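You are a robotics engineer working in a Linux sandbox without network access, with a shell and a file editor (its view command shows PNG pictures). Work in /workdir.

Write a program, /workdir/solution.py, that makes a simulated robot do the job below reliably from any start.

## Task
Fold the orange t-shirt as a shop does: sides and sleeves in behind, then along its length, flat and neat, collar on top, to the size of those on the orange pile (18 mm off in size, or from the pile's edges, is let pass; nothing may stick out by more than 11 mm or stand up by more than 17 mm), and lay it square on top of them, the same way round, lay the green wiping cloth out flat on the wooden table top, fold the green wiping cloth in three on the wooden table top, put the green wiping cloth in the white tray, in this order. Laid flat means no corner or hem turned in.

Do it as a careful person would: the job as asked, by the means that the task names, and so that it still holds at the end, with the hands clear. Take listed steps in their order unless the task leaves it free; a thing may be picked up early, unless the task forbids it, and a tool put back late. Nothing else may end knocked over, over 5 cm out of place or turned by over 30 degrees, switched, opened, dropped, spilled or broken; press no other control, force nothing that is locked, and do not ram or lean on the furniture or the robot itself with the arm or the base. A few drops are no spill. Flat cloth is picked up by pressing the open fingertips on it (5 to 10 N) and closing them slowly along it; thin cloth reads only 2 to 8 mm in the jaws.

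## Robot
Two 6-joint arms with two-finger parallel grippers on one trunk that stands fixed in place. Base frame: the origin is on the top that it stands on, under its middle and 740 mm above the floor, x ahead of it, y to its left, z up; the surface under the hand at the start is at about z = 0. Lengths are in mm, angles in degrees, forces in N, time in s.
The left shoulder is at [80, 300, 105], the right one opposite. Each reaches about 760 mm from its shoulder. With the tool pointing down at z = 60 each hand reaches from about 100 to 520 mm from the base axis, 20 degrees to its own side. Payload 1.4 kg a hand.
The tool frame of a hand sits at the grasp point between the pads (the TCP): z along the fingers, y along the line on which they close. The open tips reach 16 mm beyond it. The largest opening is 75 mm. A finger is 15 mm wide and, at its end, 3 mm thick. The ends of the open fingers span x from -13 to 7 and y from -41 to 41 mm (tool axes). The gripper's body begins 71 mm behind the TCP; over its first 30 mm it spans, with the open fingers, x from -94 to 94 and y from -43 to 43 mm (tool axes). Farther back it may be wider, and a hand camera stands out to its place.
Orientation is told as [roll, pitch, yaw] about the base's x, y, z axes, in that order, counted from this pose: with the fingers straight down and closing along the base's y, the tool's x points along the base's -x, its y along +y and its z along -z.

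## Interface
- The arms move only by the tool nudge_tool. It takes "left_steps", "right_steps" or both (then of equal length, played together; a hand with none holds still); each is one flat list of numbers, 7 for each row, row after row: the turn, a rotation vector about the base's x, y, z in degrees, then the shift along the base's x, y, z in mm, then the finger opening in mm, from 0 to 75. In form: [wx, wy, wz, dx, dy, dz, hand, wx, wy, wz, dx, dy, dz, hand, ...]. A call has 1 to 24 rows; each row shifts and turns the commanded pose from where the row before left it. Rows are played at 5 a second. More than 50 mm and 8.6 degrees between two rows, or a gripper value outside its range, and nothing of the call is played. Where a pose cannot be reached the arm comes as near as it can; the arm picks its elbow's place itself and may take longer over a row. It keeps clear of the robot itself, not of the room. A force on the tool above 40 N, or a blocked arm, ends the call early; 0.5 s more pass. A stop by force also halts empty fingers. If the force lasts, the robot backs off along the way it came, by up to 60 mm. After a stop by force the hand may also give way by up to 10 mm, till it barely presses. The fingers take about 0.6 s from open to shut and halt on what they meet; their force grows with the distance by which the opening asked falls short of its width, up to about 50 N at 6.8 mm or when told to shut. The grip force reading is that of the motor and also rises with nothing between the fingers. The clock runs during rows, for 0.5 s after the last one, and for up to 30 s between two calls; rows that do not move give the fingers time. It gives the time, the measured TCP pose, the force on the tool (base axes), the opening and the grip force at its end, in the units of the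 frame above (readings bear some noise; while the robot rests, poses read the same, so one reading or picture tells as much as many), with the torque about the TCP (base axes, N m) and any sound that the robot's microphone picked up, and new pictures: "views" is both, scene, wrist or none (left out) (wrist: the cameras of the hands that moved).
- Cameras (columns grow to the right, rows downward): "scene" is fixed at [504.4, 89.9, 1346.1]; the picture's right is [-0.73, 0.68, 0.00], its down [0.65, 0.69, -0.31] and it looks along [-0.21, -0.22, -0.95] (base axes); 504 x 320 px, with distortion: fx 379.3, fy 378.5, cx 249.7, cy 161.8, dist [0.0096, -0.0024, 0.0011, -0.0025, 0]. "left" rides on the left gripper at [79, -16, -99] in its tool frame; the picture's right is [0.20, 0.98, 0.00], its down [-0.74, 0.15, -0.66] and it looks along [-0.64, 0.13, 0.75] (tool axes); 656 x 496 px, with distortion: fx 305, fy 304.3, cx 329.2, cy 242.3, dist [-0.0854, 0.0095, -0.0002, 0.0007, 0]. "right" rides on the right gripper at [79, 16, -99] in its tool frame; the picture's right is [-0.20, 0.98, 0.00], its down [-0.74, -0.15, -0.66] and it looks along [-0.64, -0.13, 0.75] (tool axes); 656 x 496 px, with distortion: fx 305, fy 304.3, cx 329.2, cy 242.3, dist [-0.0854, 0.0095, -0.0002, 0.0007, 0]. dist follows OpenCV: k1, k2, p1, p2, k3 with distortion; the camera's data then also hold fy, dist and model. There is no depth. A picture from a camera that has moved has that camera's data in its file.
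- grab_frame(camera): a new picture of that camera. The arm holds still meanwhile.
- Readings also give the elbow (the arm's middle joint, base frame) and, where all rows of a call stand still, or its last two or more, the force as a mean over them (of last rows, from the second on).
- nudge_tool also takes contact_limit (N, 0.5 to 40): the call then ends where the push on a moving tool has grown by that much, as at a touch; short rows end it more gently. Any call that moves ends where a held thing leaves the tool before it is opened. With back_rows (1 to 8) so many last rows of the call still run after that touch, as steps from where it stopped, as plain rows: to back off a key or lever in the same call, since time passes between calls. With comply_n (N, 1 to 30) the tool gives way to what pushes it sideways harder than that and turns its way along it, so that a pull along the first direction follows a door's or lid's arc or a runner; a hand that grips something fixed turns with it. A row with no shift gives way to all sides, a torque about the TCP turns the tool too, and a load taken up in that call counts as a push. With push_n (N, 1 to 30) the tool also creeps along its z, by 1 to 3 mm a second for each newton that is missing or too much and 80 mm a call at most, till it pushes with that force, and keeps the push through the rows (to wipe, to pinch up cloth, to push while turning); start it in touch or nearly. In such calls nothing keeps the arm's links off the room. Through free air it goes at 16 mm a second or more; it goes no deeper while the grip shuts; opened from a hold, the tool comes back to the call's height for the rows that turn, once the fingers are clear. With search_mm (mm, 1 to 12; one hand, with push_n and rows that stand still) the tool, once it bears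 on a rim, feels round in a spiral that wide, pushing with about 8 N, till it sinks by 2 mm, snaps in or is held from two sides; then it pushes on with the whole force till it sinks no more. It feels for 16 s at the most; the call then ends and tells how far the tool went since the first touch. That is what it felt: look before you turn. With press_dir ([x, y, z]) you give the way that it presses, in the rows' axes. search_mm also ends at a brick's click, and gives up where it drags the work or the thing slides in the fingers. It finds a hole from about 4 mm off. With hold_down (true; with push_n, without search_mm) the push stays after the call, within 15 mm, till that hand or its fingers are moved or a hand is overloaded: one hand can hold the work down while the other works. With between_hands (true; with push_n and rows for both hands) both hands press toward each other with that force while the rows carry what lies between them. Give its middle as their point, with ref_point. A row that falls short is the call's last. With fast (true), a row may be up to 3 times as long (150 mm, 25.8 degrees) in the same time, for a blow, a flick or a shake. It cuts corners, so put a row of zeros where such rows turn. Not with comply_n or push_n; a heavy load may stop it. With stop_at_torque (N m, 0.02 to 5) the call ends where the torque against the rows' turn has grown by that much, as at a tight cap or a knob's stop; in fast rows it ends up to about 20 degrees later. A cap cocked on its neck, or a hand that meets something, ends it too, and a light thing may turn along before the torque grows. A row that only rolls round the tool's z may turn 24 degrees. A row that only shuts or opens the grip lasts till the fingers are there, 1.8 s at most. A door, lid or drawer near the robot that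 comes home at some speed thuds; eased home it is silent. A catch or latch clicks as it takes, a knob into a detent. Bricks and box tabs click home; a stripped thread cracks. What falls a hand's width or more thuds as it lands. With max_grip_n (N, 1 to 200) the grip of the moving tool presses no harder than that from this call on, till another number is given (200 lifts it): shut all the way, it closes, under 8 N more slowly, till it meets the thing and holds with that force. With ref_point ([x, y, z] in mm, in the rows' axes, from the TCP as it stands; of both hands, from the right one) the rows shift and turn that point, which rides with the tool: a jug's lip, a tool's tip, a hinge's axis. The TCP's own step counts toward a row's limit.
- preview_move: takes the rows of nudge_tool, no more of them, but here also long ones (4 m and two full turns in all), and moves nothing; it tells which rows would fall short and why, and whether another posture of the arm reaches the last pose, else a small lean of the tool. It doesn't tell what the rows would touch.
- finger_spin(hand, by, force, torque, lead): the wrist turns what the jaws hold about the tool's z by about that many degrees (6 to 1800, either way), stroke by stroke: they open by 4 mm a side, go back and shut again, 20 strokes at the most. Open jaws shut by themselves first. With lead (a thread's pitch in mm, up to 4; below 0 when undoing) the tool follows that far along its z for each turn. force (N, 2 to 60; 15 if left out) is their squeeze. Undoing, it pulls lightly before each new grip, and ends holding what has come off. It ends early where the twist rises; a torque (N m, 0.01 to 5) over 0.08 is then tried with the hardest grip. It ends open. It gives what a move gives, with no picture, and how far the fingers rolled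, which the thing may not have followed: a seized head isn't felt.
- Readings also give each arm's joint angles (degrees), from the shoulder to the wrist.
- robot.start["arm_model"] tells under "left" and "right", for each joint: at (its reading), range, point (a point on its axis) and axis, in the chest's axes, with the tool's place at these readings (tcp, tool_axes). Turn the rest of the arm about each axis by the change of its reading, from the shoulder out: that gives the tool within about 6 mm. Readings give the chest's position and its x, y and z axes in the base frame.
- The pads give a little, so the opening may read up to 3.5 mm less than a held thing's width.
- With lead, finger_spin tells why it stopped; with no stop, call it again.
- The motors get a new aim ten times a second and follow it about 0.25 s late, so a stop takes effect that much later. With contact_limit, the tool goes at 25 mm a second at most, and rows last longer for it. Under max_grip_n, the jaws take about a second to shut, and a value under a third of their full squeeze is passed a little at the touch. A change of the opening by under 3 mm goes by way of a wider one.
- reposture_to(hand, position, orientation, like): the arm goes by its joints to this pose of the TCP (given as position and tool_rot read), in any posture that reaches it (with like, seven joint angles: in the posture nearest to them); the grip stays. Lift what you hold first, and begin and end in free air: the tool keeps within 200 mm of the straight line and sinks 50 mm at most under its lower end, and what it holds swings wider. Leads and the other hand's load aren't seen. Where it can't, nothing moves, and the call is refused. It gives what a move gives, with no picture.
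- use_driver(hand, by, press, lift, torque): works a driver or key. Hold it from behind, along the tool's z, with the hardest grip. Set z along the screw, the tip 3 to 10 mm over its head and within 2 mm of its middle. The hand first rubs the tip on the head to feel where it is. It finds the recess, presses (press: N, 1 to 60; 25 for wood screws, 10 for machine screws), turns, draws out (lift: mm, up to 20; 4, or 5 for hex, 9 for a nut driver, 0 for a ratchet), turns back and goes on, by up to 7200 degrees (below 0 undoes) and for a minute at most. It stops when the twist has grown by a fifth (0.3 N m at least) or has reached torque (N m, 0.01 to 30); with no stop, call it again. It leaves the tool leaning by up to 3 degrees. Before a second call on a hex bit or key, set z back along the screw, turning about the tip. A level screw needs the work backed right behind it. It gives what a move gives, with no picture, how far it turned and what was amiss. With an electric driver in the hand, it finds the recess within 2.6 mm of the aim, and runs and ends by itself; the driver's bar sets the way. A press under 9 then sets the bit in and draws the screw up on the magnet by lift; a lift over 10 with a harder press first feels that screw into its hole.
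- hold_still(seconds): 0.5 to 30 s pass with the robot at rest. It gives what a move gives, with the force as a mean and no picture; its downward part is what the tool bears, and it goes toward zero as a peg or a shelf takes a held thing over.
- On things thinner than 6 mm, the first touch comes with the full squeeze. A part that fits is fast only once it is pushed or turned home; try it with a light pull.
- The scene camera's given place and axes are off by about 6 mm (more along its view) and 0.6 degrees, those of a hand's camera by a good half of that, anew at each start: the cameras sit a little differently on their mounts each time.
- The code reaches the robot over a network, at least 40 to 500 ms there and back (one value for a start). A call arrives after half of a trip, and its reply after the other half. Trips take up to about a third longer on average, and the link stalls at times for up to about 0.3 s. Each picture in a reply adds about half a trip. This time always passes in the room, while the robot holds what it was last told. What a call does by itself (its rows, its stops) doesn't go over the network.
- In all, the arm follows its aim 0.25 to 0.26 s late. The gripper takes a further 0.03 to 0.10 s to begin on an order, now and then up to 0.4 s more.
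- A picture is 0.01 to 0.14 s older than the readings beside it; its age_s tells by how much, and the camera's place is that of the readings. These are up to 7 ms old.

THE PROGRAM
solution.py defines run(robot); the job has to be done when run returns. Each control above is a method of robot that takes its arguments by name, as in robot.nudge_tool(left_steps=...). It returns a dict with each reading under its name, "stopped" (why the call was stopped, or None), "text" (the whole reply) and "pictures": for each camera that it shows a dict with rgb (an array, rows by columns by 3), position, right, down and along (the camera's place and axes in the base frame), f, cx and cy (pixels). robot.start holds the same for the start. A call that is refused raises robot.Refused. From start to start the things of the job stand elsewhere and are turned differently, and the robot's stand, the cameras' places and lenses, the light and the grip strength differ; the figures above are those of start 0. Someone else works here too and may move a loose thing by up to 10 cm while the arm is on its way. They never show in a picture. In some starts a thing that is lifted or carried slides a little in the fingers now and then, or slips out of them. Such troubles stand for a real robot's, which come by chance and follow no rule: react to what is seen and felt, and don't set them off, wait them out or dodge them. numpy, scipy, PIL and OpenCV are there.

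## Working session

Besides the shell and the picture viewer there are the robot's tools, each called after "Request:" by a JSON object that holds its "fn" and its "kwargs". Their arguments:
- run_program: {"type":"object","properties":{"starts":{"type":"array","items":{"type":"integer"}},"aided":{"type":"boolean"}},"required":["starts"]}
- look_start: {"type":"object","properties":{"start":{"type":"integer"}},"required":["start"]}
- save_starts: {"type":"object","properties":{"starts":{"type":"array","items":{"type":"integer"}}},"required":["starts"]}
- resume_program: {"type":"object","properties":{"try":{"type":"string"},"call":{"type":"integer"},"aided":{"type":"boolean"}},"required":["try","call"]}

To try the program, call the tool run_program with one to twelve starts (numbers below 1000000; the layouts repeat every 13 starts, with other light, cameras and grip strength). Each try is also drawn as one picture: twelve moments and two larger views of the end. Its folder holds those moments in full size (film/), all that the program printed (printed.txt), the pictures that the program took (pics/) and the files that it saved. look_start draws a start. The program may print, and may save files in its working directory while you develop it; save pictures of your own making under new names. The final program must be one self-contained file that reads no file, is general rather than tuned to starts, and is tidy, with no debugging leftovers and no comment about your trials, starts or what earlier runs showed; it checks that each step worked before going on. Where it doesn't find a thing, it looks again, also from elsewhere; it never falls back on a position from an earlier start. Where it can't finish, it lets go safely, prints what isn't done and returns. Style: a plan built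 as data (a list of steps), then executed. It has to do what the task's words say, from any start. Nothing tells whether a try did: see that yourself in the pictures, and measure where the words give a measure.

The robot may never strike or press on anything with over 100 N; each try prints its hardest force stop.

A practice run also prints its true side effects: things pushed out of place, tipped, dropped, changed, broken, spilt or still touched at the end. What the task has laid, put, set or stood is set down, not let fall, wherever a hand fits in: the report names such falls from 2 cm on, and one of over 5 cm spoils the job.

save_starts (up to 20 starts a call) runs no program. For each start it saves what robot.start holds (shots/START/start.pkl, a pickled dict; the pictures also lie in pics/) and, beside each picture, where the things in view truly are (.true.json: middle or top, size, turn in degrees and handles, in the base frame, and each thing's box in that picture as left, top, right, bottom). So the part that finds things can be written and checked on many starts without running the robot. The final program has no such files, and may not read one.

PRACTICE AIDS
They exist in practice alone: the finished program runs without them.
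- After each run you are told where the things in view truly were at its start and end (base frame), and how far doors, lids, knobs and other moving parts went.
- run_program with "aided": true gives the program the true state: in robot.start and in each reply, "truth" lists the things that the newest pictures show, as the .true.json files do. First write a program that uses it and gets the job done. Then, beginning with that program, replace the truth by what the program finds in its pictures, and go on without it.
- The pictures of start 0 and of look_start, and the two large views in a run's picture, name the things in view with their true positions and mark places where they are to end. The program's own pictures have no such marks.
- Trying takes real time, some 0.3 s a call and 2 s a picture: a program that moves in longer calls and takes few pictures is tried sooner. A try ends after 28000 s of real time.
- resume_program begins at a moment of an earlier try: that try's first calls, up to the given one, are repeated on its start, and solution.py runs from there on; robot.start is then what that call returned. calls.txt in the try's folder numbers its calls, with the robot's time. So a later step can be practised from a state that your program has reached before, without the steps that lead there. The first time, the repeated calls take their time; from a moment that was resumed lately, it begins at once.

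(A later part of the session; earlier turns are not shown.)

```bash
cd /workdir; cat src/d_see.py src/e_hand.py
```

```text
# ------------------------------------------------------------------ seeing

TABLE = Grid((-80, 820), (-820, 480), 2.0)
CLOTH_Z = 3.0
FINGER = [(x, y, z) for z, xs, ys in ((16, (4, -10), (0, 3)), (-55, (16, -42), (0, 26)), (-72, (16, -42), (0, 26)))
          for x in xs for y in ys]
GRIPPER_BODY = [(x, y, z) for x in (-40, 15) for y in (-52, 52) for z in (-72, -100)]


class Picture(Camera):
    """A camera's picture with its colours sorted: a score above zero means cloth of that colour."""

    def __init__(self, picture):
        super().__init__(picture)
        smooth = cv2.GaussianBlur(self.rgb.astype(np.float32), (0, 0), 0.6)
        logs = np.log(smooth + 6)
        self.bright = smooth.max(axis=2)
        self.red, self.yellow = logs[..., 0] - logs[..., 1], logs[..., 1] - logs[..., 2]
        warm = self.red[(self.bright > 70) & (self.yellow > 0.2) & (self.red > 0.05)]
        split = 0.38
        for _ in range(4):
            low, high = warm[warm < split], warm[warm >= split]
            if min(len(low), len(high)) > 500:
                split = float(np.clip((np.median(low) + np.median(high)) / 2, 0.32, 0.44))
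        self.score = {"orange": np.minimum(self.red - split, self.yellow - 0.25), "green": -0.2 - self.red}
        self.wood = (self.red > -0.2) & (self.red < split) & (self.yellow > 0.1) & (self.bright > 55)
        tone = np.median((self.red + self.yellow)[self.wood & (self.yellow > 0.22)]) if self.wood.any() else 0.5
        self.score["white"] = np.minimum(np.minimum(0.6 * tone - self.red - self.yellow, self.red + 0.2), self.bright / 80 - 1)
        self.hidden = np.zeros(self.wood.shape, np.uint8)

    def hide_gripper(self, pose):
        """Marks what the fingers and the gripper's body cover in a hand camera's picture."""
        parts = [[(x, sign * (pose.opening / 2 + y), z) for x, y, z in FINGER] for sign in (1, -1)] + [GRIPPER_BODY]
        for part in parts:
            pixels = self.project(pose.tcp + np.array(part) @ pose.tool.T)
            cv2.fillConvexPoly(self.hidden, cv2.convexHull(pixels[pixels[:, 0] > -5000].astype(np.int32)), 1)
        self.hidden = cv2.dilate(self.hidden, disc(14))

    def hide_arm(self, skeleton):
        radii = 55 * self.focal[0] / np.linalg.norm(skeleton - self.position, axis=1)
        for pixel, radius in zip(self.project(skeleton), radii):
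            cv2.circle(self.hidden, (int(pixel[0]), int(pixel[1])), int(radius), 1, -1)

    def mapped(self, mask, level):
        """A mask of the picture on the table map, without what the robot hides."""
        return TABLE.draw(self, (mask & (self.hidden == 0)).astype(np.uint8), level, cv2.INTER_NEAREST) > 0

    def patches(self, colour, level, least_area):
        """The areas of that colour on the table map, largest first."""
        mask = (TABLE.draw(self, self.score[colour], level) > 0).astype(np.uint8)
        labels, _ = ndimage.label(cv2.morphologyEx(mask, cv2.MORPH_OPEN, disc(1)))
        areas = np.bincount(labels.ravel())[1:] * TABLE.cell ** 2
        return [Patch(labels == k + 1, colour, level) for k in np.argsort(-areas) if areas[k] >= least_area]

    def edge_pixels(self, colour):
        """Pixels where cloth of that colour borders on bare wood."""
        cloth = cv2.morphologyEx((self.score[colour] > 0).astype(np.uint8), cv2.MORPH_OPEN, disc(2))
        wood = cv2.morphologyEx((self.wood & (cloth == 0)).astype(np.uint8), cv2.MORPH_OPEN, disc(2))
        dark = cv2.dilate((self.bright < 40).astype(np.uint8), disc(5))
        rim = (cloth > cv2.erode(cloth, disc(1))) & (cv2.dilate(wood, disc(3)) > 0) & (dark == 0) & (self.hidden == 0)
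        rows, cols = np.nonzero(rim)
        return np.column_stack([cols, rows]).astype(float)


def disc(radius):
    return cv2.getStructuringElement(cv2.MORPH_ELLIPSE, (2 * radius + 1, 2 * radius + 1))


class Patch:
    """A connected area on the table map."""

    pose = doubt = np.zeros(0)

    def __init__(self, mask, colour, level, grid=TABLE):
        self.mask, self.colour, self.level, self.grid = ndimage.binary_fill_holes(mask), colour, level, grid
        rows, cols = np.nonzero(self.mask)
        self.points = grid.to_base(np.column_stack([cols, rows]))
        self.area = len(rows) * grid.cell ** 2
        self.centre = self.points.mean(axis=0)
        inside = self.mask.astype(np.uint8)
        contour = max(cv2.findContours(inside, cv2.RETR_EXTERNAL, cv2.CHAIN_APPROX_NONE)[0], key=len)
        self.outline = grid.to_base(contour[:, 0])
        inner, outer = (cv2.distanceTransform(m, cv2.DIST_L2, cv2.DIST_MASK_PRECISE) for m in (inside, 1 - inside))
        self.field = cv2.GaussianBlur(np.where(self.mask, 0.5 - inner, outer - 0.5).astype(float), (0, 0), 1.0) * grid.cell

    def distance(self, xy, eye=None, pose=None):
        """How far points lie outside the patch; below zero inside."""
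        cells = self.grid.to_cells(np.reshape(xy, (-1, 2)))
        return ndimage.map_coordinates(self.field, [cells[:, 1], cells[:, 0]], order=1, mode="nearest")


class Frame:
    """A place and a heading on the table: u runs along the heading, v to its left."""

    def __init__(self, origin, heading):
        self.origin, self.heading = np.array(origin, float), wrap(heading)
        self.axes = np.array([along(heading), along(heading + 90)])

    def local(self, xy):
        return (np.asarray(xy) - self.origin) @ self.axes.T

    def place(self, u, v):
        return self.origin + np.array([u, v]) @ self.axes


def fit_line(points):
    """Offset and slope of v over u through the points, heeding outliers little."""
    u, v = np.asarray(points, float).T
    weights = np.ones(len(u))
    for _ in range(6):
        slope, offset = np.polyfit(u, v, 1, w=weights)
        weights = 1 / np.sqrt(1 + ((v - offset - slope * u) / 3) ** 2)
    return offset, slope


def box_frame(patch, heading):
    """The middle and axis of a roughly oblong patch, within 45 degrees of `heading`, its length and its width."""
    centre, _, angle = cv2.minAreaRect(patch.outline.astype(np.float32))
    frame = Frame(centre, heading + wrap(angle - heading, 90))
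    for _ in range(2):
        local = frame.local(patch.outline)
        low, high = local[:, 0].min(), local[:, 0].max()
        inset = min(35, (high - low) / 4)
        sides = local[(local[:, 0] > low + inset) & (local[:, 0] < high - inset)]
        left, right = fit_line(sides[sides[:, 1] > 0]), fit_line(sides[sides[:, 1] < 0])
        frame = Frame(frame.place((low + high) / 2, (left[0] + right[0]) / 2),
                      frame.heading + math.degrees((left[1] + right[1]) / 2))
    return frame, np.ptp(frame.local(patch.outline)[:, 0]), left[0] - right[0]


class Block:
    """An upright prism on the table whose outline is known and whose pose (x, y, heading) is sought."""

    doubt = np.array([25.0, 25.0, 8.0])

    def __init__(self, colour, half_outline, foot, level):
        half = np.array(half_outline, float)
        self.colour, self.foot, self.level = colour, foot, level
        self.shape, self.pose = np.vstack([half, half[::-1] * [1, -1]]), None
        self.length, self.width = np.ptp(self.shape, axis=0)

    @property
    def frame(self):
        return Frame(self.pose[:2], self.pose[2])

    def distance(self, xy, eye, pose):
        """How far points on the top's level lie outside the prism as it looks from the eye."""
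        frame = Frame(pose[:2], pose[2])
        eye_xy = frame.local(eye[:2])
        foot = eye_xy + (self.shape - eye_xy) * (eye[2] - self.level) / (eye[2] - self.foot)
        sides = spatial.ConvexHull(np.vstack([self.shape, foot])).equations
        return (frame.local(xy) @ sides[:, :2].T + sides[:, 2]).max(axis=1)

    def search(self, inside, outside, headings):
        """Takes the pose that best agrees with two masks of the table map; gives the share of it that was seen."""
        evidence = (inside.astype(np.float32) - outside)[::2, ::2]
        reach = int(np.linalg.norm(self.shape, axis=1).max() / (2 * TABLE.cell)) + 10
        best = -math.inf
        for heading in headings:
            cells = reach - (self.shape @ Frame((0, 0), heading).axes)[:, ::-1] / (2 * TABLE.cell)
            body = cv2.fillPoly(np.zeros((2 * reach + 1,) * 2, np.uint8), [np.round(cells).astype(np.int32)], 1)
            ring = cv2.dilate(body, disc(4)) - body
            votes = cv2.filter2D(evidence, -1, body - 0.5 * ring.astype(np.float32), borderType=cv2.BORDER_CONSTANT)
            row, col = np.unravel_index(np.argmax(votes), votes.shape)
            if votes[row, col] / body.sum() > best:
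                best, self.pose = votes[row, col] / body.sum(), np.array([*TABLE.to_base([2 * col, 2 * row]), heading])
        return best


class Sighting:
    """The edges of one colour in a picture, as rays from a camera whose pose is only roughly known.

    Its error is a shift and a turn about `pivot`. The shift takes a hand's readings to the map.
    """

    def __init__(self, picture, colour, pivot=None, shift=(0, 0), spread=0.0, sag=0.0):
        pixels = picture.edge_pixels(colour)
        self.rays = picture.rays(pixels) if len(pixels) else np.zeros((0, 3))
        self.position, self.spread, self.fit = picture.position, spread, 0.0
        self.pivot = picture.position if pivot is None else pivot
        self.error = np.array([*shift, -sag, 0, 0, 0], float)
        self.doubt = np.full(6, 1e-3) if pivot is None else np.array([spread, spread, 2.0, 0.7, 0.7, 2.0])

    @property
    def shift(self):
        return self.error[:2]

    def cast(self, level, error=None, chosen=slice(None)):
        """Where the rays meet a level, and the eye that they come from."""
        error = self.error if error is None else error
        spin = Rotation.from_rotvec(error[3:], degrees=True).as_matrix()
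        eye, rays = self.pivot + error[:3] + spin @ (self.position - self.pivot), self.rays[chosen] @ spin.T
        return (eye + rays * ((level - eye[2]) / np.minimum(rays[:, 2:], -0.05)))[:, :2], eye


def align(thing, sightings):
    """Fits sightings to a patch or a block; a block's pose is fitted with them. Sets each one's share that fits."""
    parts = []
    for sighting in sightings:
        points, eye = sighting.cast(thing.level)
        if len(points) >= 30:
            by_hand = sighting.spread > 0
            far = np.linalg.norm(points - sighting.pivot[:2], axis=1) * by_hand
            gate = 25 + 1.5 * sighting.spread + 0.1 * far
            chosen = np.nonzero((far < 260) & (np.abs(thing.distance(points, eye, thing.pose)) < gate))[0]
            if len(chosen) >= 30:
                chosen = chosen[::max(1, len(chosen) // 300)]
                parts.append((sighting, chosen, 1.5 + far[chosen] / 100 + 1.5 * (not by_hand)))
    if not parts:
        return

    def gaps(values, k):
        sighting, chosen, noise = parts[k]
        return thing.distance(*sighting.cast(thing.level, values[6 * k:6 * k + 6], chosen), values[6 * len(parts):]) / noise

    def misfit(values, reach):
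        every = [gaps(values, k) for k in range(len(parts))]
        softened = [math.sqrt(40 / len(e)) * np.sign(e) * reach * np.sqrt(np.log1p((e / reach) ** 2)) for e in every]
        return np.concatenate(softened + [(values - prior) / doubt])

    values = prior = np.concatenate([part[0].error for part in parts] + [thing.pose])
    doubt = np.concatenate([part[0].doubt for part in parts] + [thing.doubt])
    for reach in (8.0, 3.0, 1.5):
        values = optimize.least_squares(misfit, values, x_scale=doubt, max_nfev=20, args=(reach,)).x
    for k, (sighting, _, _) in enumerate(parts):
        sighting.error, sighting.fit = values[6 * k:6 * k + 6], float(np.mean(np.abs(gaps(values, k)) < 2))
    thing.pose = values[6 * len(parts):]


def shirt_frame(patch):
    """The mirror axis of a spread shirt, from the top of its shoulders toward its hem, and its misfit."""
    outline = patch.outline[::3]

    def misfit(v):
        frame = Frame(patch.centre + v[1] * along(v[0] + 90), v[0])
        return patch.distance(frame.origin + (frame.local(outline) * [1, -1]) @ frame.axes)

    start = min(np.arange(0, 180, 3.0), key=lambda heading: np.abs(misfit([heading, 0])).mean())
    fit = optimize.least_squares(misfit, [start, 0.0], loss="soft_l1", f_scale=3).x
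    frame = Frame(patch.centre + fit[1] * along(fit[0] + 90), fit[0])
    local = frame.local(patch.outline)
    if local[np.argmax(np.abs(local[:, 1])), 0] > 0:
        frame = Frame(frame.origin, frame.heading + 180)
    top = frame.local(patch.outline)[:, 0].min()
    return Frame(frame.place(top, 0), frame.heading), float(np.abs(misfit(fit)).mean())


def cuff_of(patch, frame, sign):
    """The outer tip and the lower corner of the sleeve on the side `sign` of the frame."""
    local = frame.local(patch.outline) * [1, sign]
    length = local[:, 0].max()
    body = np.median(local[(local[:, 0] > 0.6 * length) & (local[:, 0] < 0.9 * length) & (local[:, 1] > 0), 1])
    sleeve = local[local[:, 1] > body + 20]
    tip, corner = sleeve[np.argmax(sleeve[:, 1])], sleeve[np.argmax(sleeve @ [1, 0.4])]
    return frame.place(*(tip * [1, sign])), frame.place(*(corner * [1, sign]))


# ---------------------------------------------------------------- handling

HOVER = 42.0
HELD = 0.6
SPLAY = 18
HANDED = {"left": 1, "right": -1}


class Setback(Exception):
    """A step did not work out; it may be tried again."""


def check(condition, otherwise):
    if not condition:
        raise Setback(otherwise)


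def ease(t):
    return (1 - math.cos(math.pi * t)) / 2


def on_edge(xy, normal):
    """Finds the edge that faces `normal` near a point."""
    frame = Frame(xy, normal)

    def locate(points):
        local = frame.local(points)
        near = local[(np.abs(local[:, 1]) < 14) & (np.abs(local[:, 0]) < 30), 0]
        return frame.place(np.median(near), 0) if len(near) >= 5 else None
    return locate


def by_corner(xy, normal, toward, back):
    """Finds the point of that edge that lies `back` short of the corner in the direction `toward`."""
    def locate(points):
        edge = on_edge(xy - 12 * along(toward), normal)(points)
        if edge is None:
            return None
        end = on_edge(edge - 24 * along(normal) + (back + 12) * along(toward), toward)(points)
        return edge + (12 if end is None else (end - edge) @ along(toward) - back) * along(toward)
    return locate


def at_tip(xy, normal, inset):
    """Finds the point `inset` inside the outermost one toward `normal` near a point."""
    def locate(points):
        near = points[np.linalg.norm(points - xy, axis=1) < 42]
        reach = near @ along(normal)
        return near[reach > reach.max() - 2].mean(axis=0) - inset * along(normal) if len(near) >= 12 else None
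    return locate


class Grip:
    """A pinch: the inner finger rests `bite` inside an edge point, and the outer one comes to it from `outside` that point.

    The hand rolls by up to `scoop` so that the outer finger stays on the table while the inner one is `thickness` above it.
    """

    def __init__(self, edge, normal, bite, heading, locate=None, outside=8.0, thickness=4.0, scoop=15.0, lean=0):
        self.edge, self.normal, self.bite, self.heading = np.array(edge), normal, bite, heading
        self.locate, self.outside = locate or on_edge(edge, normal), outside
        self.thickness, self.scoop, self.lean = thickness, scoop, lean
        self.pose = self.shift = None

    @property
    def span(self):
        return min((self.bite + self.outside) / abs(along(self.heading + 90) @ along(self.normal)), 74)

    @property
    def jaws(self):
        """Where the jaws meet, on the map."""
        return self.edge - self.bite * along(self.normal)


def side_of(patch, frame, u, sign):
    """How far the patch reaches from the frame's axis at u, on the side `sign`."""
    local = frame.local(patch.outline)
    return (local[np.abs(local[:, 0] - u) < 8, 1] * sign).max(initial=0)


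def side_grips(patch, frame, bite, back, **style):
    """A grip for each hand on the two side edges, `back` short of the near end."""
    u, grips = frame.local(patch.outline)[:, 0].min() + back, {}
    for side, sign in HANDED.items():
        normal = frame.heading + 90 * sign
        edge = frame.place(u, sign * side_of(patch, frame, u + 16, sign))
        grips[side] = Grip(edge, normal, bite, frame.heading, by_corner(edge, normal, frame.heading + 180, back), **style)
    return grips


def end_grips(patch, frame, length, way, apart, bite, **style):
    """A grip for each hand on the far edge (way +1) or the near edge (way -1), with the cameras outward."""
    normal, grips = frame.heading + 90 - 90 * way, {}
    for side, sign in HANDED.items():
        edge = on_edge(frame.place(way * length / 2, sign * apart / 2), normal)(patch.outline)
        check(edge is not None, "the cloth has no straight edge to take it by")
        grips[side] = Grip(edge, normal, bite, frame.heading - 90 * sign, lean=SPLAY, **style)
    return grips


def sight(rig, side, colour):
    tip = rig.read(side).tip
    return Sighting(rig.look(side), colour, tip, *rig.offsets.at(side, tip), 0.6 * rig.contact(side, tip))


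def learn(rig, side, sighting):
    log("reg", side, sighting.pivot, "pred", rig.offsets.at(side, sighting.pivot)[0], sighting.error, round(sighting.fit, 2))  #dev
    if sighting.fit > 0.6:
        rig.offsets.add(side, sighting.pivot[:2] + sighting.shift, sighting.shift)


def carry(rig, paths, **options):
    """Moves hands that hold cloth."""
    stop = rig.move(paths, **options)
    show(rig, "carry", paths)  #dev
    check(stop is None, stop)


def settle(rig, goals, speed=80.0):
    """Corrects the hands once for what their readings lag behind the goals."""
    lag = {side: np.clip(rig.read(side).tip - goal.tip, -15, 15) * [1, 1, 0] for side, goal in goals.items()}
    if max(np.linalg.norm(v) for v in lag.values()) > 3:
        carry(rig, {side: [rig.aim[side].shifted(-lag[side])] for side in goals}, speed=speed)


def pinching_tool(rig, side, grip, rolls=range(0, 46, 5)):
    """The steepest axes with which a hand reaches a grip, its outer finger no higher than its inner one, and their margin."""
    arm, xy = rig.arms[side], rig.offsets.to_arm(side, grip.jaws)
    inward = -np.sign(along(grip.heading + 90) @ along(grip.normal))
    best, most = None, -math.inf
    for lean, roll in sorted(((lean, roll) for lean in range(grip.lean, 46, 3) for roll in rolls), key=lambda tilt: math.hypot(*tilt)):
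        tool, shut = (tool_axes(grip.heading, lean, inward * angle) for angle in (roll, max(roll, grip.scoop)))
        room = min(min(margin, 119 - abs(q[5])) for q, margin in (arm.solve(at_height(xy, HOVER + 8), tool), arm.solve(at_height(xy, 5), shut)))
        if room > most:
            room = min(room, rig.headroom(side, Pose(at_height(xy, 0), shut)) - 3)
        if room > most:
            best, most = tool, room
        if most > 5:
            break
    return best, most


def pinch(rig, patch, grips, force=5.0, sure=True):
    """Takes hold of a cloth with one hand or both; a hand that shuts on nothing tries again with a larger bite."""
    for _ in range(3):
        close_on(rig, patch, grips, force, sure)
        grips = {side: grip for side, grip in grips.items() if rig.read(side).opening < HELD}
        if not grips:
            return
        log("MISS", list(grips))  #dev
        let_go(rig, {side: grip.normal for side, grip in grips.items()}, 22, 8)
        for grip in grips.values():
            grip.bite += 5
    raise Setback("the fingers shut on nothing")


def close_on(rig, patch, grips, force, sure):
    """Looks at each grip's place from close by, presses and shuts the fingers there, and leaves that pose in the grip."""
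    for side, grip in grips.items():
        grip.shift = rig.offsets.at(side, grip.jaws)[0]
    tools = {side: pinching_tool(rig, side, grip)[0] for side, grip in grips.items()}

    def pose(side, share=0.0, height=0.0):
        grip, tool = grips[side], tools[side]
        opening, sign = grip.span * (1 - share), np.sign(tool[:2, 1] @ along(grip.normal))
        roll = min(math.degrees(math.asin(min(grip.thickness / max(opening, 1), 1))), grip.scoop)
        tool = turn(np.cross(UP, sign * tool[:, 1]), max(roll + math.degrees(math.asin(sign * tool[2, 1])), 0)) @ tool
        outer = sign * tool[:, 1]
        xy = grip.jaws - grip.shift + opening * outer[:2]
        return Pose(at_height(xy, rig.contact(side, xy) + height) - outer * opening / 2, tool, opening)

    stop = rig.travel({side: pose(side, 0, HOVER) for side in grips})
    show(rig, "above", grips)  #dev
    check(stop is None, stop)
    for side, grip in grips.items():
        sighting = sight(rig, side, patch.colour)
        align(patch, [sighting])
        if sure:
            learn(rig, side, sighting)
        edge = grip.locate(sighting.cast(patch.level)[0])
        log("edge", side, grip.edge, edge, "head", round(grip.heading), "tool", tools[side][:, 2].round(2).tolist(), "normal", round(grip.normal))  #dev
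        check(edge is not None or sighting.fit > 0.6 or not sure, "the cloth is not where it was seen")
        grip.edge, grip.shift = grip.edge if edge is None else edge, sighting.shift
    rig.move({side: [pose(side, 0, 26), pose(side, 0, 14)] for side in grips})
    lag = {side: np.clip(rig.read(side).tip - rig.aim[side].tip, -12, 12) * [1, 1, 0] for side in grips}
    rig.move({side: [pose(side).shifted(-lag[side]), rig.pressing(side, pose(side).shifted(-lag[side]), 0.8 * force)] for side in grips})
    show(rig, "press", grips); [wrist(rig, s, "press") for s in grips if SEE]  #dev
    shares = np.linspace(0, 1, math.ceil(min(grip.span for grip in grips.values()) / 6) + 1)[1:]
    rig.move({side: [rig.pressing(side, pose(side, share).shifted(-lag[side]), force) for share in shares] for side in grips}, speed=400)
    show(rig, "shut", grips); [wrist(rig, s, "shut") for s in grips if SEE]  #dev
    for side, grip in grips.items():
        grip.pose = pose(side, 1)
    rig.move({side: [grip.pose.shifted(8 * UP)] for side, grip in grips.items()})
    show(rig, "held", grips)  #dev


def let_go(rig, ways, opening=22.0, slide=30.0):
    """Opens each hand, its lower finger staying put, and draws it away: first level toward the heading given, then up."""
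    def path(side):
        start, way = rig.aim[side], at_height(along(ways[side]), 0)
        rise = abs(start.tool[2, 1]) * opening / 2
        return [start.shifted(way + rise * UP, opening), start.shifted(slide * way + (rise + 2) * UP, opening),
                start.shifted((slide + 6) * way + 55 * UP, opening)]

    if rig.move({side: path(side) for side in ways}, grip_speed=60, speed=120):
        rig.move({side: path(side) for side in ways}, grip_speed=60, speed=120)
    show(rig, "free", ways)  #dev


def put_down(rig):
    """Lowers whatever the hands hold to the table and lets go."""
    holding = [side for side in SIDES if rig.aim[side].opening < 5 and rig.read(side).opening > HELD]
    if holding:
        rig.move({side: [rig.tilted(side, rig.aim[side].tip[:2], 20, rig.aim[side].tool)] for side in holding})
        let_go(rig, {side: 90 * HANDED[side] for side in holding})
    low = [side for side in SIDES if rig.aim[side].tip[2] < 60]
    if low:
        rig.move({side: [rig.aim[side].shifted((65 - rig.aim[side].tip[2]) * UP, 22)] for side in low})


def slide(rig, routes, spin=0.0):
    """Presses shut fingertips on a cloth and draws it over the table, each hand along its route of map points."""
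    paths = {}
    for side, route in routes.items():
        route = [rig.offsets.to_arm(side, xy) for xy in route]
        route = route[:1] + [b + 11 * unit(b - a) for a, b in zip(route, route[1:])]
        spots = route[:1] + [xy for a, b in zip(route, route[1:]) for xy in np.linspace(a, b, 6)[1:]]
        close = min(np.linalg.norm(xy - rig.arms[side].base[:2]) for xy in route) < 195
        heading = rig.arms[side].outward(np.mean(route, axis=0)) + 80 * close
        poses = [rig.pose(side, xy, rig.contact(side, xy), heading + spin * k / (len(spots) - 1), 0) for k, xy in enumerate(spots)]
        paths[side] = [poses[0].shifted(50 * UP), poses[0]] + [rig.pressing(side, pose, 5.0) for pose in poses] + [poses[-1].shifted(50 * UP)]
    rig.travel({side: path[0] for side, path in paths.items()})
    rig.move({side: path[1:] for side, path in paths.items()}, speed=120)
    show(rig, "slid", routes)  #dev


def held_tool(side, heading, spin=0.0, tilt=0.0):
    """A hand on a side edge, turned about the upright by `spin` and leaning outward by `tilt`."""
    return turn(at_height(along(heading), 0), -HANDED[side] * tilt) @ tool_axes(heading + spin)


def end_tool(side, heading, roll):
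    """A hand on an end edge: it leans away from the other hand, and its fingertips are rolled toward the heading."""
    return tool_axes(heading - 90 * HANDED[side], SPLAY, roll * HANDED[side])


class Berth:
    """Where a folded cloth is to be laid: on a block, at the height `top`, by hands on its far edge (way +1) or near edge."""

    def __init__(self, block, top, thickness, way, roll, offset=(0.0, 0.0)):
        self.block, self.top, self.thickness, self.way, self.roll = block, top, thickness, way, roll
        self.offset, self.shifts = offset, {}

    def pose(self, rig, side, u, v, z, opening=0):
        xy = self.block.frame.place(u + self.offset[0], v + self.offset[1])
        xy = xy - self.shifts.get(side, rig.offsets.at(side, xy)[0])
        tool = end_tool(side, self.block.frame.heading, -self.way * self.roll)
        return rig.tilted(side, xy, self.top + z + rig.contact(side, xy), tool, opening)

    def survey(self, rig, u, v):
        """Each hand looks at the block from just above the place where it will let go."""
        goals = {side: self.pose(rig, side, u, sign * v, self.thickness + 45, 70) for side, sign in HANDED.items()}
        rig.travel({side: rig.tilted(side, goal.tip[:2] + [-20, -40], goal.tip[2] + 60, goal.tool, 70) for side, goal in goals.items()})
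        stop = rig.travel(goals)
        show(rig, "survey")  #dev
        check(stop is None, stop)
        sightings = {side: sight(rig, side, self.block.colour) for side in SIDES}
        align(self.block, list(sightings.values()))
        log("block", self.block.pose, [t for t in rig.reply.get("truth", []) if t["name"].startswith(("folded", "white"))][:1])  #dev
        for side, sighting in sightings.items():
            learn(rig, side, sighting)
            self.shifts[side] = sighting.shift
        rig.travel({side: rig.tilted(side, xy, 150, end_tool(side, 10, 0), 70) for side, xy in (("left", (380, -70)), ("right", (400, -260)))})


def hand_over(rig, grips, frame, length, berth, overhang, dip, drop):
    """Lifts a folded cloth by one end till it hangs, sets its free end on the berth and lays it down from there."""
    way, end = berth.way, np.sign(frame.local(grips["left"].jaws)[0])
    local = {side: frame.local(grip.jaws) * [end, 1] for side, grip in grips.items()}
    hang = length / 2 + np.mean([at[0] for at in local.values()])
    high = berth.top + hang + 30
    log("jaws", local, "hang", round(hang))  #dev

    def lifted(side, share, z):
        start = grips[side].pose
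        tool = start.toward(Pose(start.tip, end_tool(side, frame.heading, -way * berth.roll), 0), share).tool
        return rig.tilted(side, start.tip[:2] - end * 0.6 * hang * share ** 2 * along(frame.heading), z, tool, 0)

    def laid(side, s, z):
        return berth.pose(rig, side, way * (local[side][0] - hang + s), local[side][1], z)

    def reached(s, z):
        return all(rig.arms[side].solve(pose.tip, pose.tool)[1] > 2.5 for side in grips for pose in [laid(side, s, z)])

    carry(rig, {side: [lifted(side, share, 15 + share * hang) for share in (0.25, 0.5, 0.75, 1)] + [lifted(side, 1, high)]
                for side in grips}, speed=170)
    snap(rig, "hang"); [wrist(rig, s, "hang") for s in grips]  #dev
    rig.obstacles[berth.block] = berth.top + berth.thickness
    first = next((s for s in np.arange(-overhang, 60, 4.0) if reached(s, hang + 14)), 60)
    log("first", first)  #dev
    carry(rig, {side: [laid(side, hang / 2, hang + 32), laid(side, first, hang + (30 if first < 0 else 16))] for side in grips}, speed=200)
    path = [(first + 6, hang - dip - max(first, 0))]
    path += [tuple(p) for p in np.linspace(path[-1], (hang - 12, drop + 6), 6)[1:]] + [(hang, drop)]
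    carry(rig, {side: [laid(side, s, z) for s, z in path] for side in grips}, speed=130)
    settle(rig, {side: laid(side, hang, drop) for side in grips})
    snap(rig, "laid", z=berth.top); [wrist(rig, s, "laid") for s in grips]  #dev
```

```bash
cd /workdir; cat src/f_shirt.py src/dev.py src/e12.py
```

```text
# --------------------------------------------------------------- the shirt

PILE_OUTLINE = ((122, 88), (100, 96), (50, 103), (-10, 107), (-75, 108), (-102, 98), (-120, 84))
STRIP_Z, PACKET_Z = 7.0, 10.0


class Job:
    """What is known so far about the things on the table."""

    def __init__(self):
        self.pile = Block("orange", PILE_OUTLINE, 6.0, 33.0)
        self.pile_top = 41.0
        self.shirt_at = self.axis = self.green_at = None


def find_shirt(rig, job, level):
    rig.park()
    picture = rig.look("scene")
    report(rig, picture, "orange t-shirt", level)  #dev
    found = picture.patches("orange", level, 3000)
    large = [patch for patch in found if patch.area > 25000]
    check(large, "the shirt is not in sight")
    shirt = large[0] if job.shirt_at is None else min(large, key=lambda patch: np.linalg.norm(patch.centre - job.shirt_at))
    job.shirt_at = shirt.centre
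    find_pile(job, picture, shirt)
    rig.obstacles[job.pile] = job.pile_top
    return shirt


def find_pile(job, picture, shirt):
    pile = job.pile
    others = [patch.mask for patch in picture.patches("orange", pile.level, 3000) if shirt.distance(patch.centre)[0] > 0]
    check(others, "the pile is not in sight")
    inside = np.any(others, axis=0)
    pile.search(inside, picture.mapped(picture.wood, pile.level) & ~inside, np.arange(-42, 43, 3))
    align(pile, [Sighting(picture, "orange")])


def fold_edge(rig, line, sign):
    """Offset and slope of a side fold's edge from its line, outward; None if the arm hides too much of it."""
    picture = rig.look("scene")
    local = line.local(picture.on_level(picture.edge_pixels("orange"), STRIP_Z)) * [1, sign]
    local = local[(local[:, 0] > 60) & (local[:, 0] < 470) & (np.abs(local[:, 1] - 8) < 38)]
    if len(local) < 18 or np.ptp(local[:, 0]) < 160:
        return None
    offset, slope = fit_line(local)
    return offset + 2, slope


def fold_side(rig, job, sign, drop, half=100.0, roll=25.0, bite=28, thickness=3.0):
    """Takes a sleeve by its cuff and lays it over in a low arc, which draws the body's side along."""
    shirt = find_shirt(rig, job, CLOTH_Z)
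    if job.axis is None or sign > 0:
        job.axis = shirt_frame(shirt)[0]
    axis, side, short = job.axis, "right", 18.0
    tip, corner = cuff_of(shirt, axis, sign)
    normal = heading_of(corner - tip) + 90 * sign
    grip = Grip((tip + corner) / 2, normal, bite, min(wrap(normal + 90), wrap(normal - 90), key=abs), outside=12, thickness=thickness, scoop=10)
    pinch(rig, shirt, {side: grip}, 6.0)

    line = Frame(axis.place(0, sign * half), axis.heading)
    u, v = line.local(grip.jaws)
    start, z = grip.pose.tip[:2], grip.pose.tip[2]
    end, inward = rig.offsets.to_arm(side, line.place(u, -v + sign * short)), -sign * line.axes[1]
    heading = wrap(2 * line.heading - grip.heading)

    def pose(xy, height, share=1.0):
        tool = tool_axes(grip.heading + wrap(heading - grip.heading) * share, 0, sign * roll * min(1, 1.5 * share))
        return rig.tilted(side, xy, z + height, tool, 0)

    carry(rig, {side: [pose(start + (end - start) * ease(t), 10 + (drop - 3) * t + 0.38 * abs(v) * math.sin(math.pi * t), ease(t))
                       for t in np.linspace(0.1, 1, 10)]})
    for gain in (0.8, 1.0):
        edge = fold_edge(rig, line, sign)
        log("fold edge", edge)  #dev
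        if edge is None:
            end = end + inward * short * (gain < 1)
            break
        offset, slope = edge
        end = end + inward * max(2 * gain * (offset + slope * u), -4) - line.axes[0] * 1.6 * slope * abs(v)
        carry(rig, {side: [pose(end, drop + 7 * (gain < 1))]}, speed=80)
    carry(rig, {side: [pose(end, drop)]}, speed=80)
    let_go(rig, {side: heading - 90 * sign}, 20, 55)
    rig.move({side: [rig.pose(side, end + [-70, 0], 60, 0, 70)]}, speed=300, grip_speed=400); wrist(rig, side, "after"); log("TOP", truth(rig) and truth(rig)["top_z"])  #dev


def swing_strip(rig, job):
    """Slides the hem end of the folded strip to the left, to where both hands reach both of its ends."""
    for attempt in range(4):
        strip = find_shirt(rig, job, STRIP_Z)
        frame, length, width = box_frame(strip, job.axis.heading)
        job.axis = Frame(frame.place(-length / 2, 0), frame.heading)
        near = np.linalg.norm(job.axis.place(42, -width / 2 + 10) - rig.arms["right"].base[:2])
        far = np.linalg.norm(job.axis.place(length - 45, width / 2 - 10) - rig.arms["left"].base[:2])
        log("strip", job.axis.origin, round(job.axis.heading, 1), round(length), round(width), "near", round(near), "far", round(far), profile(strip, job.axis))  #dev
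        if near > 192 - 3 * attempt and far < 685:
            return
        goal = strip_goal(rig, job, length, width)
        spot = (0.75 * length, width / 2 - 25)
        slide(rig, {"right": [job.axis.place(*spot), goal.place(*spot)]}, goal.heading - frame.heading)
        job.shirt_at = goal.place(length / 2, 0)
    raise Setback("the strip does not lie within reach of both hands")


def strip_goal(rig, job, length, width):
    """The strip turned about its collar end as far as the pile lets it, up to a good reach."""
    pivot, pile = job.axis.place(0.15 * length, 0), job.pile
    for heading in np.arange(0, 24.0):
        goal = Frame(pivot - 0.15 * length * along(heading), heading)
        while np.linalg.norm(goal.place(42, -width / 2 + 10) - rig.arms["right"].base[:2]) < 208:
            goal = Frame(goal.place(3, 0), heading)
        edge = np.array([goal.place(u, width / 2) for u in np.linspace(0, length, 12)])
        gap = pile.distance(edge, at_height(pile.pose, 1000), pile.pose).min()
        if gap < 45 or np.linalg.norm(goal.place(length - 45, width / 2 - 10) - rig.arms["left"].base[:2]) < 645:
            break
    return goal


def hem_ahead(rig, side, frame, u, v):
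    """How far beyond u a hand's camera sees the hem, by that hand's own readings; None if it does not see it."""
    sighting = sight(rig, side, "orange")
    local = (frame.local(sighting.cast(STRIP_Z)[0] - sighting.shift) - [u, v]) * [1, HANDED[side]]
    near = local[(np.abs(local[:, 0]) < 30) & (local[:, 1] > -70) & (local[:, 1] < 8), 0]
    return float(np.median(near)) if len(near) >= 25 else None


def fold_length(rig, job, height=100.0, spin=75.0, tilt=30.0, bite=22, beyond=14.0, thickness=5.0, back=30, away=45, release=(22, 30)):
    """Both hands take the shoulders and lay them on the hem."""
    strip = find_shirt(rig, job, STRIP_Z)
    frame, length, _ = box_frame(strip, job.axis.heading)
    frame = Frame(frame.place(-length / 2, 0), frame.heading)
    grips = side_grips(strip, frame, bite, back, thickness=thickness)
    pinch(rig, strip, grips)
    local = {side: frame.local(grip.jaws) for side, grip in grips.items()}
    middle = (side_of(strip, frame, length - 40, 1) - side_of(strip, frame, length - 40, -1)) / 2
    half = (local["left"][1] - local["right"][1]) / 2
    log("jaws", local, middle, half)  #dev
    hems = {side: rig.offsets.to_arm(side, frame.place(length, middle + sign * half)) for side, sign in HANDED.items()}

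    def pose(side, t):
        start, end = grips[side].pose.tip, hems[side] + (beyond - local[side][0]) * frame.axes[0]
        z = start[2] + 10 + 16 * t + (height - 20) * max(math.sin(math.pi * t), 0) ** 0.7
        lean = tilt * min(1, 4 * t) * (1 if side == "right" else min(1, 2.5 * (1 - t)))
        tool = held_tool(side, frame.heading, HANDED[side] * spin * min(1, 2 * t), lean)
        return rig.tilted(side, start[:2] + (end - start[:2]) * ease(t), z, tool, 0)

    carry(rig, {side: [pose(side, t) for t in np.linspace(0, 0.74, 11)[1:]] for side in SIDES}, speed=190)
    seen = {side: hem_ahead(rig, side, frame, *frame.local(hems[side])) for side in SIDES}
    log("hem", seen)  #dev
    known = [gap for gap in seen.values() if gap is not None] or [0.0]
    for side, gap in seen.items():
        hems[side] += (np.mean(known) if gap is None else gap) * frame.axes[0]
    carry(rig, {side: [pose(side, t) for t in np.linspace(0.74, 1, 5)[1:]] for side in SIDES}, speed=150)
    settle(rig, {side: pose(side, 1) for side in SIDES})
    [wrist(rig, s, "land") for s in SIDES]; log("clear", [round(clearance(rig.read(s))) for s in SIDES])  #dev
    let_go(rig, {"left": frame.heading, "right": frame.heading - away}, *release)
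    [wrist(rig, s, "landed") for s in SIDES]  #dev
    job.axis, job.shirt_at = frame, frame.place(0.75 * length, 0)


def turn_round(rig, job, bite=32, lift=10.0, final=384.0):
    """Tows the packet by its fold through a half circle, so that its collar end comes to face the robot."""
    packet, side = find_shirt(rig, job, PACKET_Z), "right"
    frame, length, width = box_frame(packet, job.axis.heading)
    log("packet", frame.origin, round(frame.heading, 1), round(length), round(width))  #dev
    edge = on_edge(frame.place(-length / 2, 0), frame.heading + 180)(packet.outline)
    check(edge is not None, "the packet has no straight fold")
    grip = Grip(edge, frame.heading + 180, bite, frame.heading - 88)
    pinch(rig, packet, {side: grip})
    radius, goal = 170.0, np.array([378.0, min(-200.0, job.pile.pose[1] - 325)])
    axle = grip.pose.tip[:2] + radius * along(frame.heading)
    course = heading_of(goal - axle) % 360
    stations = [(axle, a) for a in np.linspace(frame.heading + 180, course, 3)]
    stations += [(axle + (goal - axle) * t, course) for t in np.linspace(0.2, 1, 5)]
    stations += [(goal, a) for a in np.linspace(course, final, 14)[1:]]
    carry(rig, {side: [rig.tilted(side, centre + radius * along(a), grip.pose.tip[2] + lift, tool_axes(a - 268), 0)
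                       for centre, a in stations]}, speed=200)
    wrist(rig, side, "towed")  #dev
    let_go(rig, {side: final}, 30, 12)
    job.axis, job.shirt_at = Frame(goal, final), goal + 60 * along(final)


def stack(rig, job, bite=30, outside=10, thickness=9, scoop=40, roll=40, apart=150, drop=12, overhang=12, dip=12, release=(36, 35)):
    """Both hands lift the packet by all the layers of its collar end and lay it on the pile."""
    packet = find_shirt(rig, job, PACKET_Z)
    frame, length, width = box_frame(packet, job.axis.heading)
    log("packet", frame.origin, round(frame.heading, 1), round(length), round(width))  #dev
    berth = Berth(job.pile, job.pile_top, 26, -1, roll)
    berth.survey(rig, -95, apart / 2)
    grips = end_grips(packet, frame, length, -1, apart, bite, outside=outside, thickness=thickness, scoop=scoop)
    pinch(rig, packet, grips, 6.0)
    hand_over(rig, grips, frame, length, berth, overhang, dip, drop)
    let_go(rig, dict.fromkeys(SIDES, job.pile.frame.heading + 180), *release)
    [wrist(rig, s, "freed") for s in SIDES]; rig.travel({s: rig.pose(s, job.pile.frame.place(-110, g * 110), 170, None, 70) for s, g in HANDED.items()}); [wrist(rig, s, "done") for s in SIDES]  #dev


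# ---- development helpers
import pickle, time, os
from PIL import Image
class Spy:
    def __init__(self, robot):
        self._r=robot; self.start=robot.start; self.Refused=robot.Refused; self.log=[]; self.rig=None; self.t0=time.time(); self.n=0
    def __getattr__(self,name):
        f=getattr(self._r,name)
        def g(**kw):
            t=time.time(); r=f(**kw); self.n+=1
            e={k:v for k,v in r.items() if k not in ('pictures',)}
            e['name']=name; e['kw']=kw; e['wall']=time.time()-t; e['n']=self.n
            e['pictures']={c:{k:v for k,v in p.items() if k!='rgb'} for c,p in r.get('pictures',{}).items()}
            if self.rig: e['aim']={s:(p.tip.copy(),p.tool.copy(),p.opening) for s,p in self.rig.aim.items()}
            self.log.append(e); pickle.dump(self.log,open('log.pkl','wb'))
            return r
        return g
LOG=open('log.txt','a')
def log(*a): print(*a,file=LOG,flush=True)
def begin(robot):
    np.set_printoptions(precision=1,suppress=True,linewidth=200)
    spy=Spy(robot); rig=Rig(spy); spy.rig=rig
    if robot.start['clock']>0:
        for s in SIDES:
            if robot.start[s+'_gripper_force']>10: rig.aim[s].opening=0.0
    return rig
def show(rig,tag,sides=SIDES):
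    out=f"{rig.robot.n:3d} {tag:8s} t={rig.reply['clock']:.1f}"
    for s in sides:
        m=rig.read(s); a=rig.aim[s]
        out+=f" |{s[0]} {m.tip} err{m.tip-a.tip} rot{turn_between(a.tool,m.tool)} F{np.array(rig.reply[s+'_force'])} w{rig.reply[s+'_grip_width']}"
    log(out,rig.reply['stopped'] or '',*[l for l in rig.reply['text'].splitlines() if 'out of reach' in l])
def truth(rig,name='orange t-shirt'):
    for t in rig.reply.get('truth',[]):
        if t['name']==name: return t
TOP=Grid((-50,760),(450,-760)[::-1],1.5)
def snap(rig,tag,cam='scene',z=2):
    c=rig.look(cam)
    save_top(rig,c,tag,z); return c
def save_top(rig,c,tag,z=2):
    Image.fromarray(TOP.draw(c,c.rgb,z,cv2.INTER_CUBIC)).save(f'top_{rig.robot.n:03d}_{tag}.png')

def which(robot):
    import glob
    p=robot.start['pictures']['scene']['position']
    return int(min(CAMS,key=lambda k:np.linalg.norm(np.array(CAMS[k])-p)))
CAMS={0: [504.4, 89.9, 1346.1], 1: [657.8, 113.0, 1298.2], 2: [538.9, 39.7, 1346.7], 3: [221.1, 33.4, 1367.3], 4: [371.0, 203.2, 1333.9], 5: [231.8, 300.6, 1301.3], 6: [-83.5, 68.6, 1317.0], 7: [182.2, 162.7, 1345.7], 8: [295.8, 113.9, 1351.2], 9: [238.7, -38.4, 1376.9], 10: [242.8, -23.6, 1384.8], 11: [586.4, 89.8, 1326.5], 12: [473.3, -31.8, 1370.1], 13: [461.3, 89.8, 1353.7], 14: [414.0, 115.2, 1352.2], 15: [185.5, 184.8, 1338.6], 16: [258.2, -22.1, 1375.0], 17: [376.7, 205.4, 1329.9], 18: [323.6, 127.8, 1357.2], 19: [261.7, 149.4, 1353.6], 20: [201.1, 102.3, 1362.0], 21: [164.5, 70.5, 1359.2], 22: [216.5, 106.3, 1353.1], 23: [347.6, 185.0, 1341.0], 24: [416.5, 158.6, 1342.9], 25: [482.9, 178.9, 1326.6], 26: [125.7, 239.5, 1317.8], 27: [359.0, 260.8, 1313.8], 28: [257.8, 142.1, 1353.8], 29: [18.8, 227.9, 1297.1], 30: [507.2, 139.2, 1332.9], 31: [293.5, 139.6, 1355.1], 32: [393.2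, 206.7, 1331.2], 33: [217.7, 83.1, 1367.0], 34: [246.1, 135.0, 1347.4], 35: [255.8, 132.2, 1347.1], 36: [252.5, 170.5, 1347.2], 37: [257.2, -9.7, 1384.2], 38: [331.2, 185.3, 1342.0], 39: [373.1, 159.1, 1347.9]}

def wrist(rig,side,tag):
    c=rig.look(side); Image.fromarray(c.rgb).save(f'w_{rig.robot.n:03d}_{tag}.png'); return c
def report(rig,c,name,z):
    save_top(rig,c,'s',z); T=truth(rig,name)
    if T: log('TRUTH',rig.robot.n,rig.reply['clock'],{k:v for k,v in T.items() if k in('centre','top_z','own_corners','neck','lies_open')})
def profile(P,F,us=(40,100,170,250,330,410,465)):
    return [[int(round(side_of(P,F,u,sg))) for u in us] for sg in (1,-1)]
def clearance(p): return (p.tcp+HULL@p.tool.T)[:,2].min()
def dump(rig):
    s='right'; A=rig.pose(s,(420,-250),3,0,60)
    rig.travel({s:A.shifted(30*UP)}); rig.move({s:[rig.pressing(s,A,6),rig.pressing(s,A.shifted(.1*UP,0),6)]},grip_speed=80)
    rig.travel({s:rig.pose(s,(560,-250),380,None,0)}); rig.travel({s:rig.pose(s,(800,-290),230,None,0)}); rig.move({s:[rig.aim[s].shifted(UP,60)]},grip_speed=200)
    rig.travel({s:rig.pose(s,(500,-300),200,None,60)})
def attempt(rig,job,f,tries=2,**kw):
    for k in range(tries):
        log('STEP',f.__name__,kw,'call',rig.robot.n)
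        try: return f(rig,job,**kw) or True
        except Setback as e: log('SETBACK',e); put_down(rig)
    return False

def prelearn(rig,job):
    shirt=find_shirt(rig,job,3); ax=shirt_frame(shirt)[0]
    rig.travel({s:rig.pose(s,cuff_of(shirt,ax,g)[1]+[-30,-30*g],48,0,60) for s,g in HANDED.items()})
    for s in SIDES:
        v=sight(rig,s,'orange'); align(shirt,[v]); learn(rig,s,v)
    rig.park({'left':0})
SEE=True
def corner_errors(rig, frame):
    T=truth(rig,'green wiping cloth')
    if not T: return {(1,1):30,(1,-1):30,(-1,1):0,(-1,-1):0}
    C=np.array(T['own_corners'])[:,:2]; L=frame.local(C); out={}
    for u in (-1,1):
        for v in (-1,1): out[u,v]=C[np.argmin(np.linalg.norm(L-[u*189,v*123.5],axis=1))]
    best=None
    for drop in [(),((1,1),),((1,-1),),((1,1),(1,-1))]:
        keys=[k for k in out if k not in drop]; A=np.array([[k[0]*189,k[1]*123.5] for k in keys]); B=np.array([out[k] for k in keys])
        a,b=A-A.mean(0),B-B.mean(0); h=math.degrees(math.atan2((a[:,0]*b[:,1]-a[:,1]*b[:,0]).sum(),(a*b).sum()))
        if len(keys)==2: h=(h+2*frame.heading)/3
        F=Frame((0,0),h); F=Frame(B.mean(0)-A.mean(0)@F.axes,h); E={k:F.local(out[k])-[k[0]*189,k[1]*123.5] for k in out}
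        best=E
        if max(np.linalg.norm(E[k]) for k in keys)<4: break
    log('CORNERS',{k:(-e*k).round().astype(int).tolist() for k,e in best.items()},'top',T['top_z'],'open',T['lies_open'])
    return {k:np.linalg.norm(e) for k,e in best.items()}

def green_trials(rig,job,n):
    global SEE
    rng=np.random.default_rng(n); SEE=False; cycle=0
    def vary():
        size=[(12,16,16),(15,20,20),(18,24,24)][rng.integers(3)]
        end=[(8,0),(20,0),(34,0),(8,20),(18,20)][rng.integers(5)]
        G.update(inset=size[0],bite=size[1],outside=size[2],drop=end[0],back=end[1],tilt=[0,0,25,-25][rng.integers(4)],opening=[24,50][rng.integers(2)],slide=[0,0,25][rng.integers(3)])
        log('VARIANT',G)
    while rig.reply['clock']<400:
        try:
            cloth=find_green(rig,job); flat=cloth.area>0.85*CLOTH_AREA
            if flat:
                frame,length,width=box_frame(cloth,MAT.heading); flat=length>width+60
            if flat:
                lies_flat(cloth); E=corner_errors(rig,frame); cycle+=1
                bad=[v for v in (-1,1) if E[1,v]>12]
                for how in [[draw_near,rub_out],[rub_out,draw_near],[draw_out,rub_out]][(cycle+n)%3]:
                    if not bad: break
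                    near=Frame(frame.place(189-length/2,0),frame.heading); log('FIX',how.__name__,bad[0])
                    how(rig,job,-190) if how is draw_near else how(rig,near,189,123.5*bad[0]); job.green_at=MAT.origin
                    cloth=find_green(rig,job); frame,length,width=box_frame(cloth,MAT.heading); lies_flat(cloth); E=corner_errors(rig,frame)
                    bad=[v for v in (-1,1) if E[1,v]>12]
                if rig.reply['clock']>370: break
                vary(); grips=None
                for way in (-1,1):
                    try: grips=corner_grips(rig,cloth,frame,length,width,way); break
                    except Setback as e: log('NO',way,e)
                if grips: log('LAY from',way,{s:round(wrap(g.normal-frame.heading)) for s,g in grips.items()}); spread(rig,cloth,grips); job.green_at=MAT.origin; continue
            vary(); pair=best_pair(rig,cloth) if cloth.area>0.42*CLOTH_AREA else None
            log('LAY','pair' if pair else 'open_up')
            spread(rig,cloth,pair) if pair else open_up(rig,cloth)
            job.green_at=MAT.origin
        except Setback as e:
            log('SETBACK',e); put_down(rig)

def run(robot):
    rig=begin(robot); n=which(robot); job=Job()
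    V={1:(dict(),dict(),dict()),
       2:(dict(thickness=0,bite=24),dict(),dict(scoop=30,thickness=9,bite=34)),
       3:(dict(thickness=7,release=(40,10)),dict(),dict(bite=24,thickness=8,roll=30)),
       5:(dict(thickness=5,bite=18,back=24,release=(40,0)),dict(),dict(bite=36,outside=14,thickness=11,release=(45,45))),
       10:(dict(spin=45,release=(40,20)),dict(),dict(apart=136,drop=22,release=(45,25))),
       7:(dict(spin=90,bite=18,release=(30,40),away=0),dict(),dict(apart=160,drop=6,scoop=38,bite=28,release=(24,40)))}
    W={0:dict(spin=0),4:dict(spin=.5,fold_drop=28),6:dict(spin=1),8:dict(spin=0,fold_drop=28,roll=30),9:dict(spin=.5,fold_drop=10),11:dict(spin=1,roll=55)}
    if n in V:
        a,c,e=V[n]
        for f,kw in [(fold_side,dict(sign=1,drop=15)),(fold_side,dict(sign=-1,drop=22)),(swing_strip,{}),(fold_length,a),(turn_round,c),(stack,e)]:
            if not attempt(rig,job,f,**kw): break
        rig.park(); report(rig,rig.look('scene'),'orange t-shirt',50)
    else:
        G.update(W[n]); prelearn(rig,job); dump(rig); rig.obstacles[job.pile]=68; green_trials(rig,job,n)
        G.update(inset=15,bite=20,outside=20)
        if find_green(rig,job).area>.8*CLOTH_AREA:
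            second=[(draw_near,dict(near=-115)),(fold_third,dict(way=1,parts=2))] if n in (0,6,9) else [(fold_third,dict(way=-1,parts=2))]
            for f,kw in [(fold_third,dict(way=-1,parts=3))]+second+[(into_tray,{})]:
                if not attempt(rig,job,f,**kw): break
            rig.park({'left':-60,'right':-85}); report(rig,rig.look('scene'),'green wiping cloth',10)
```

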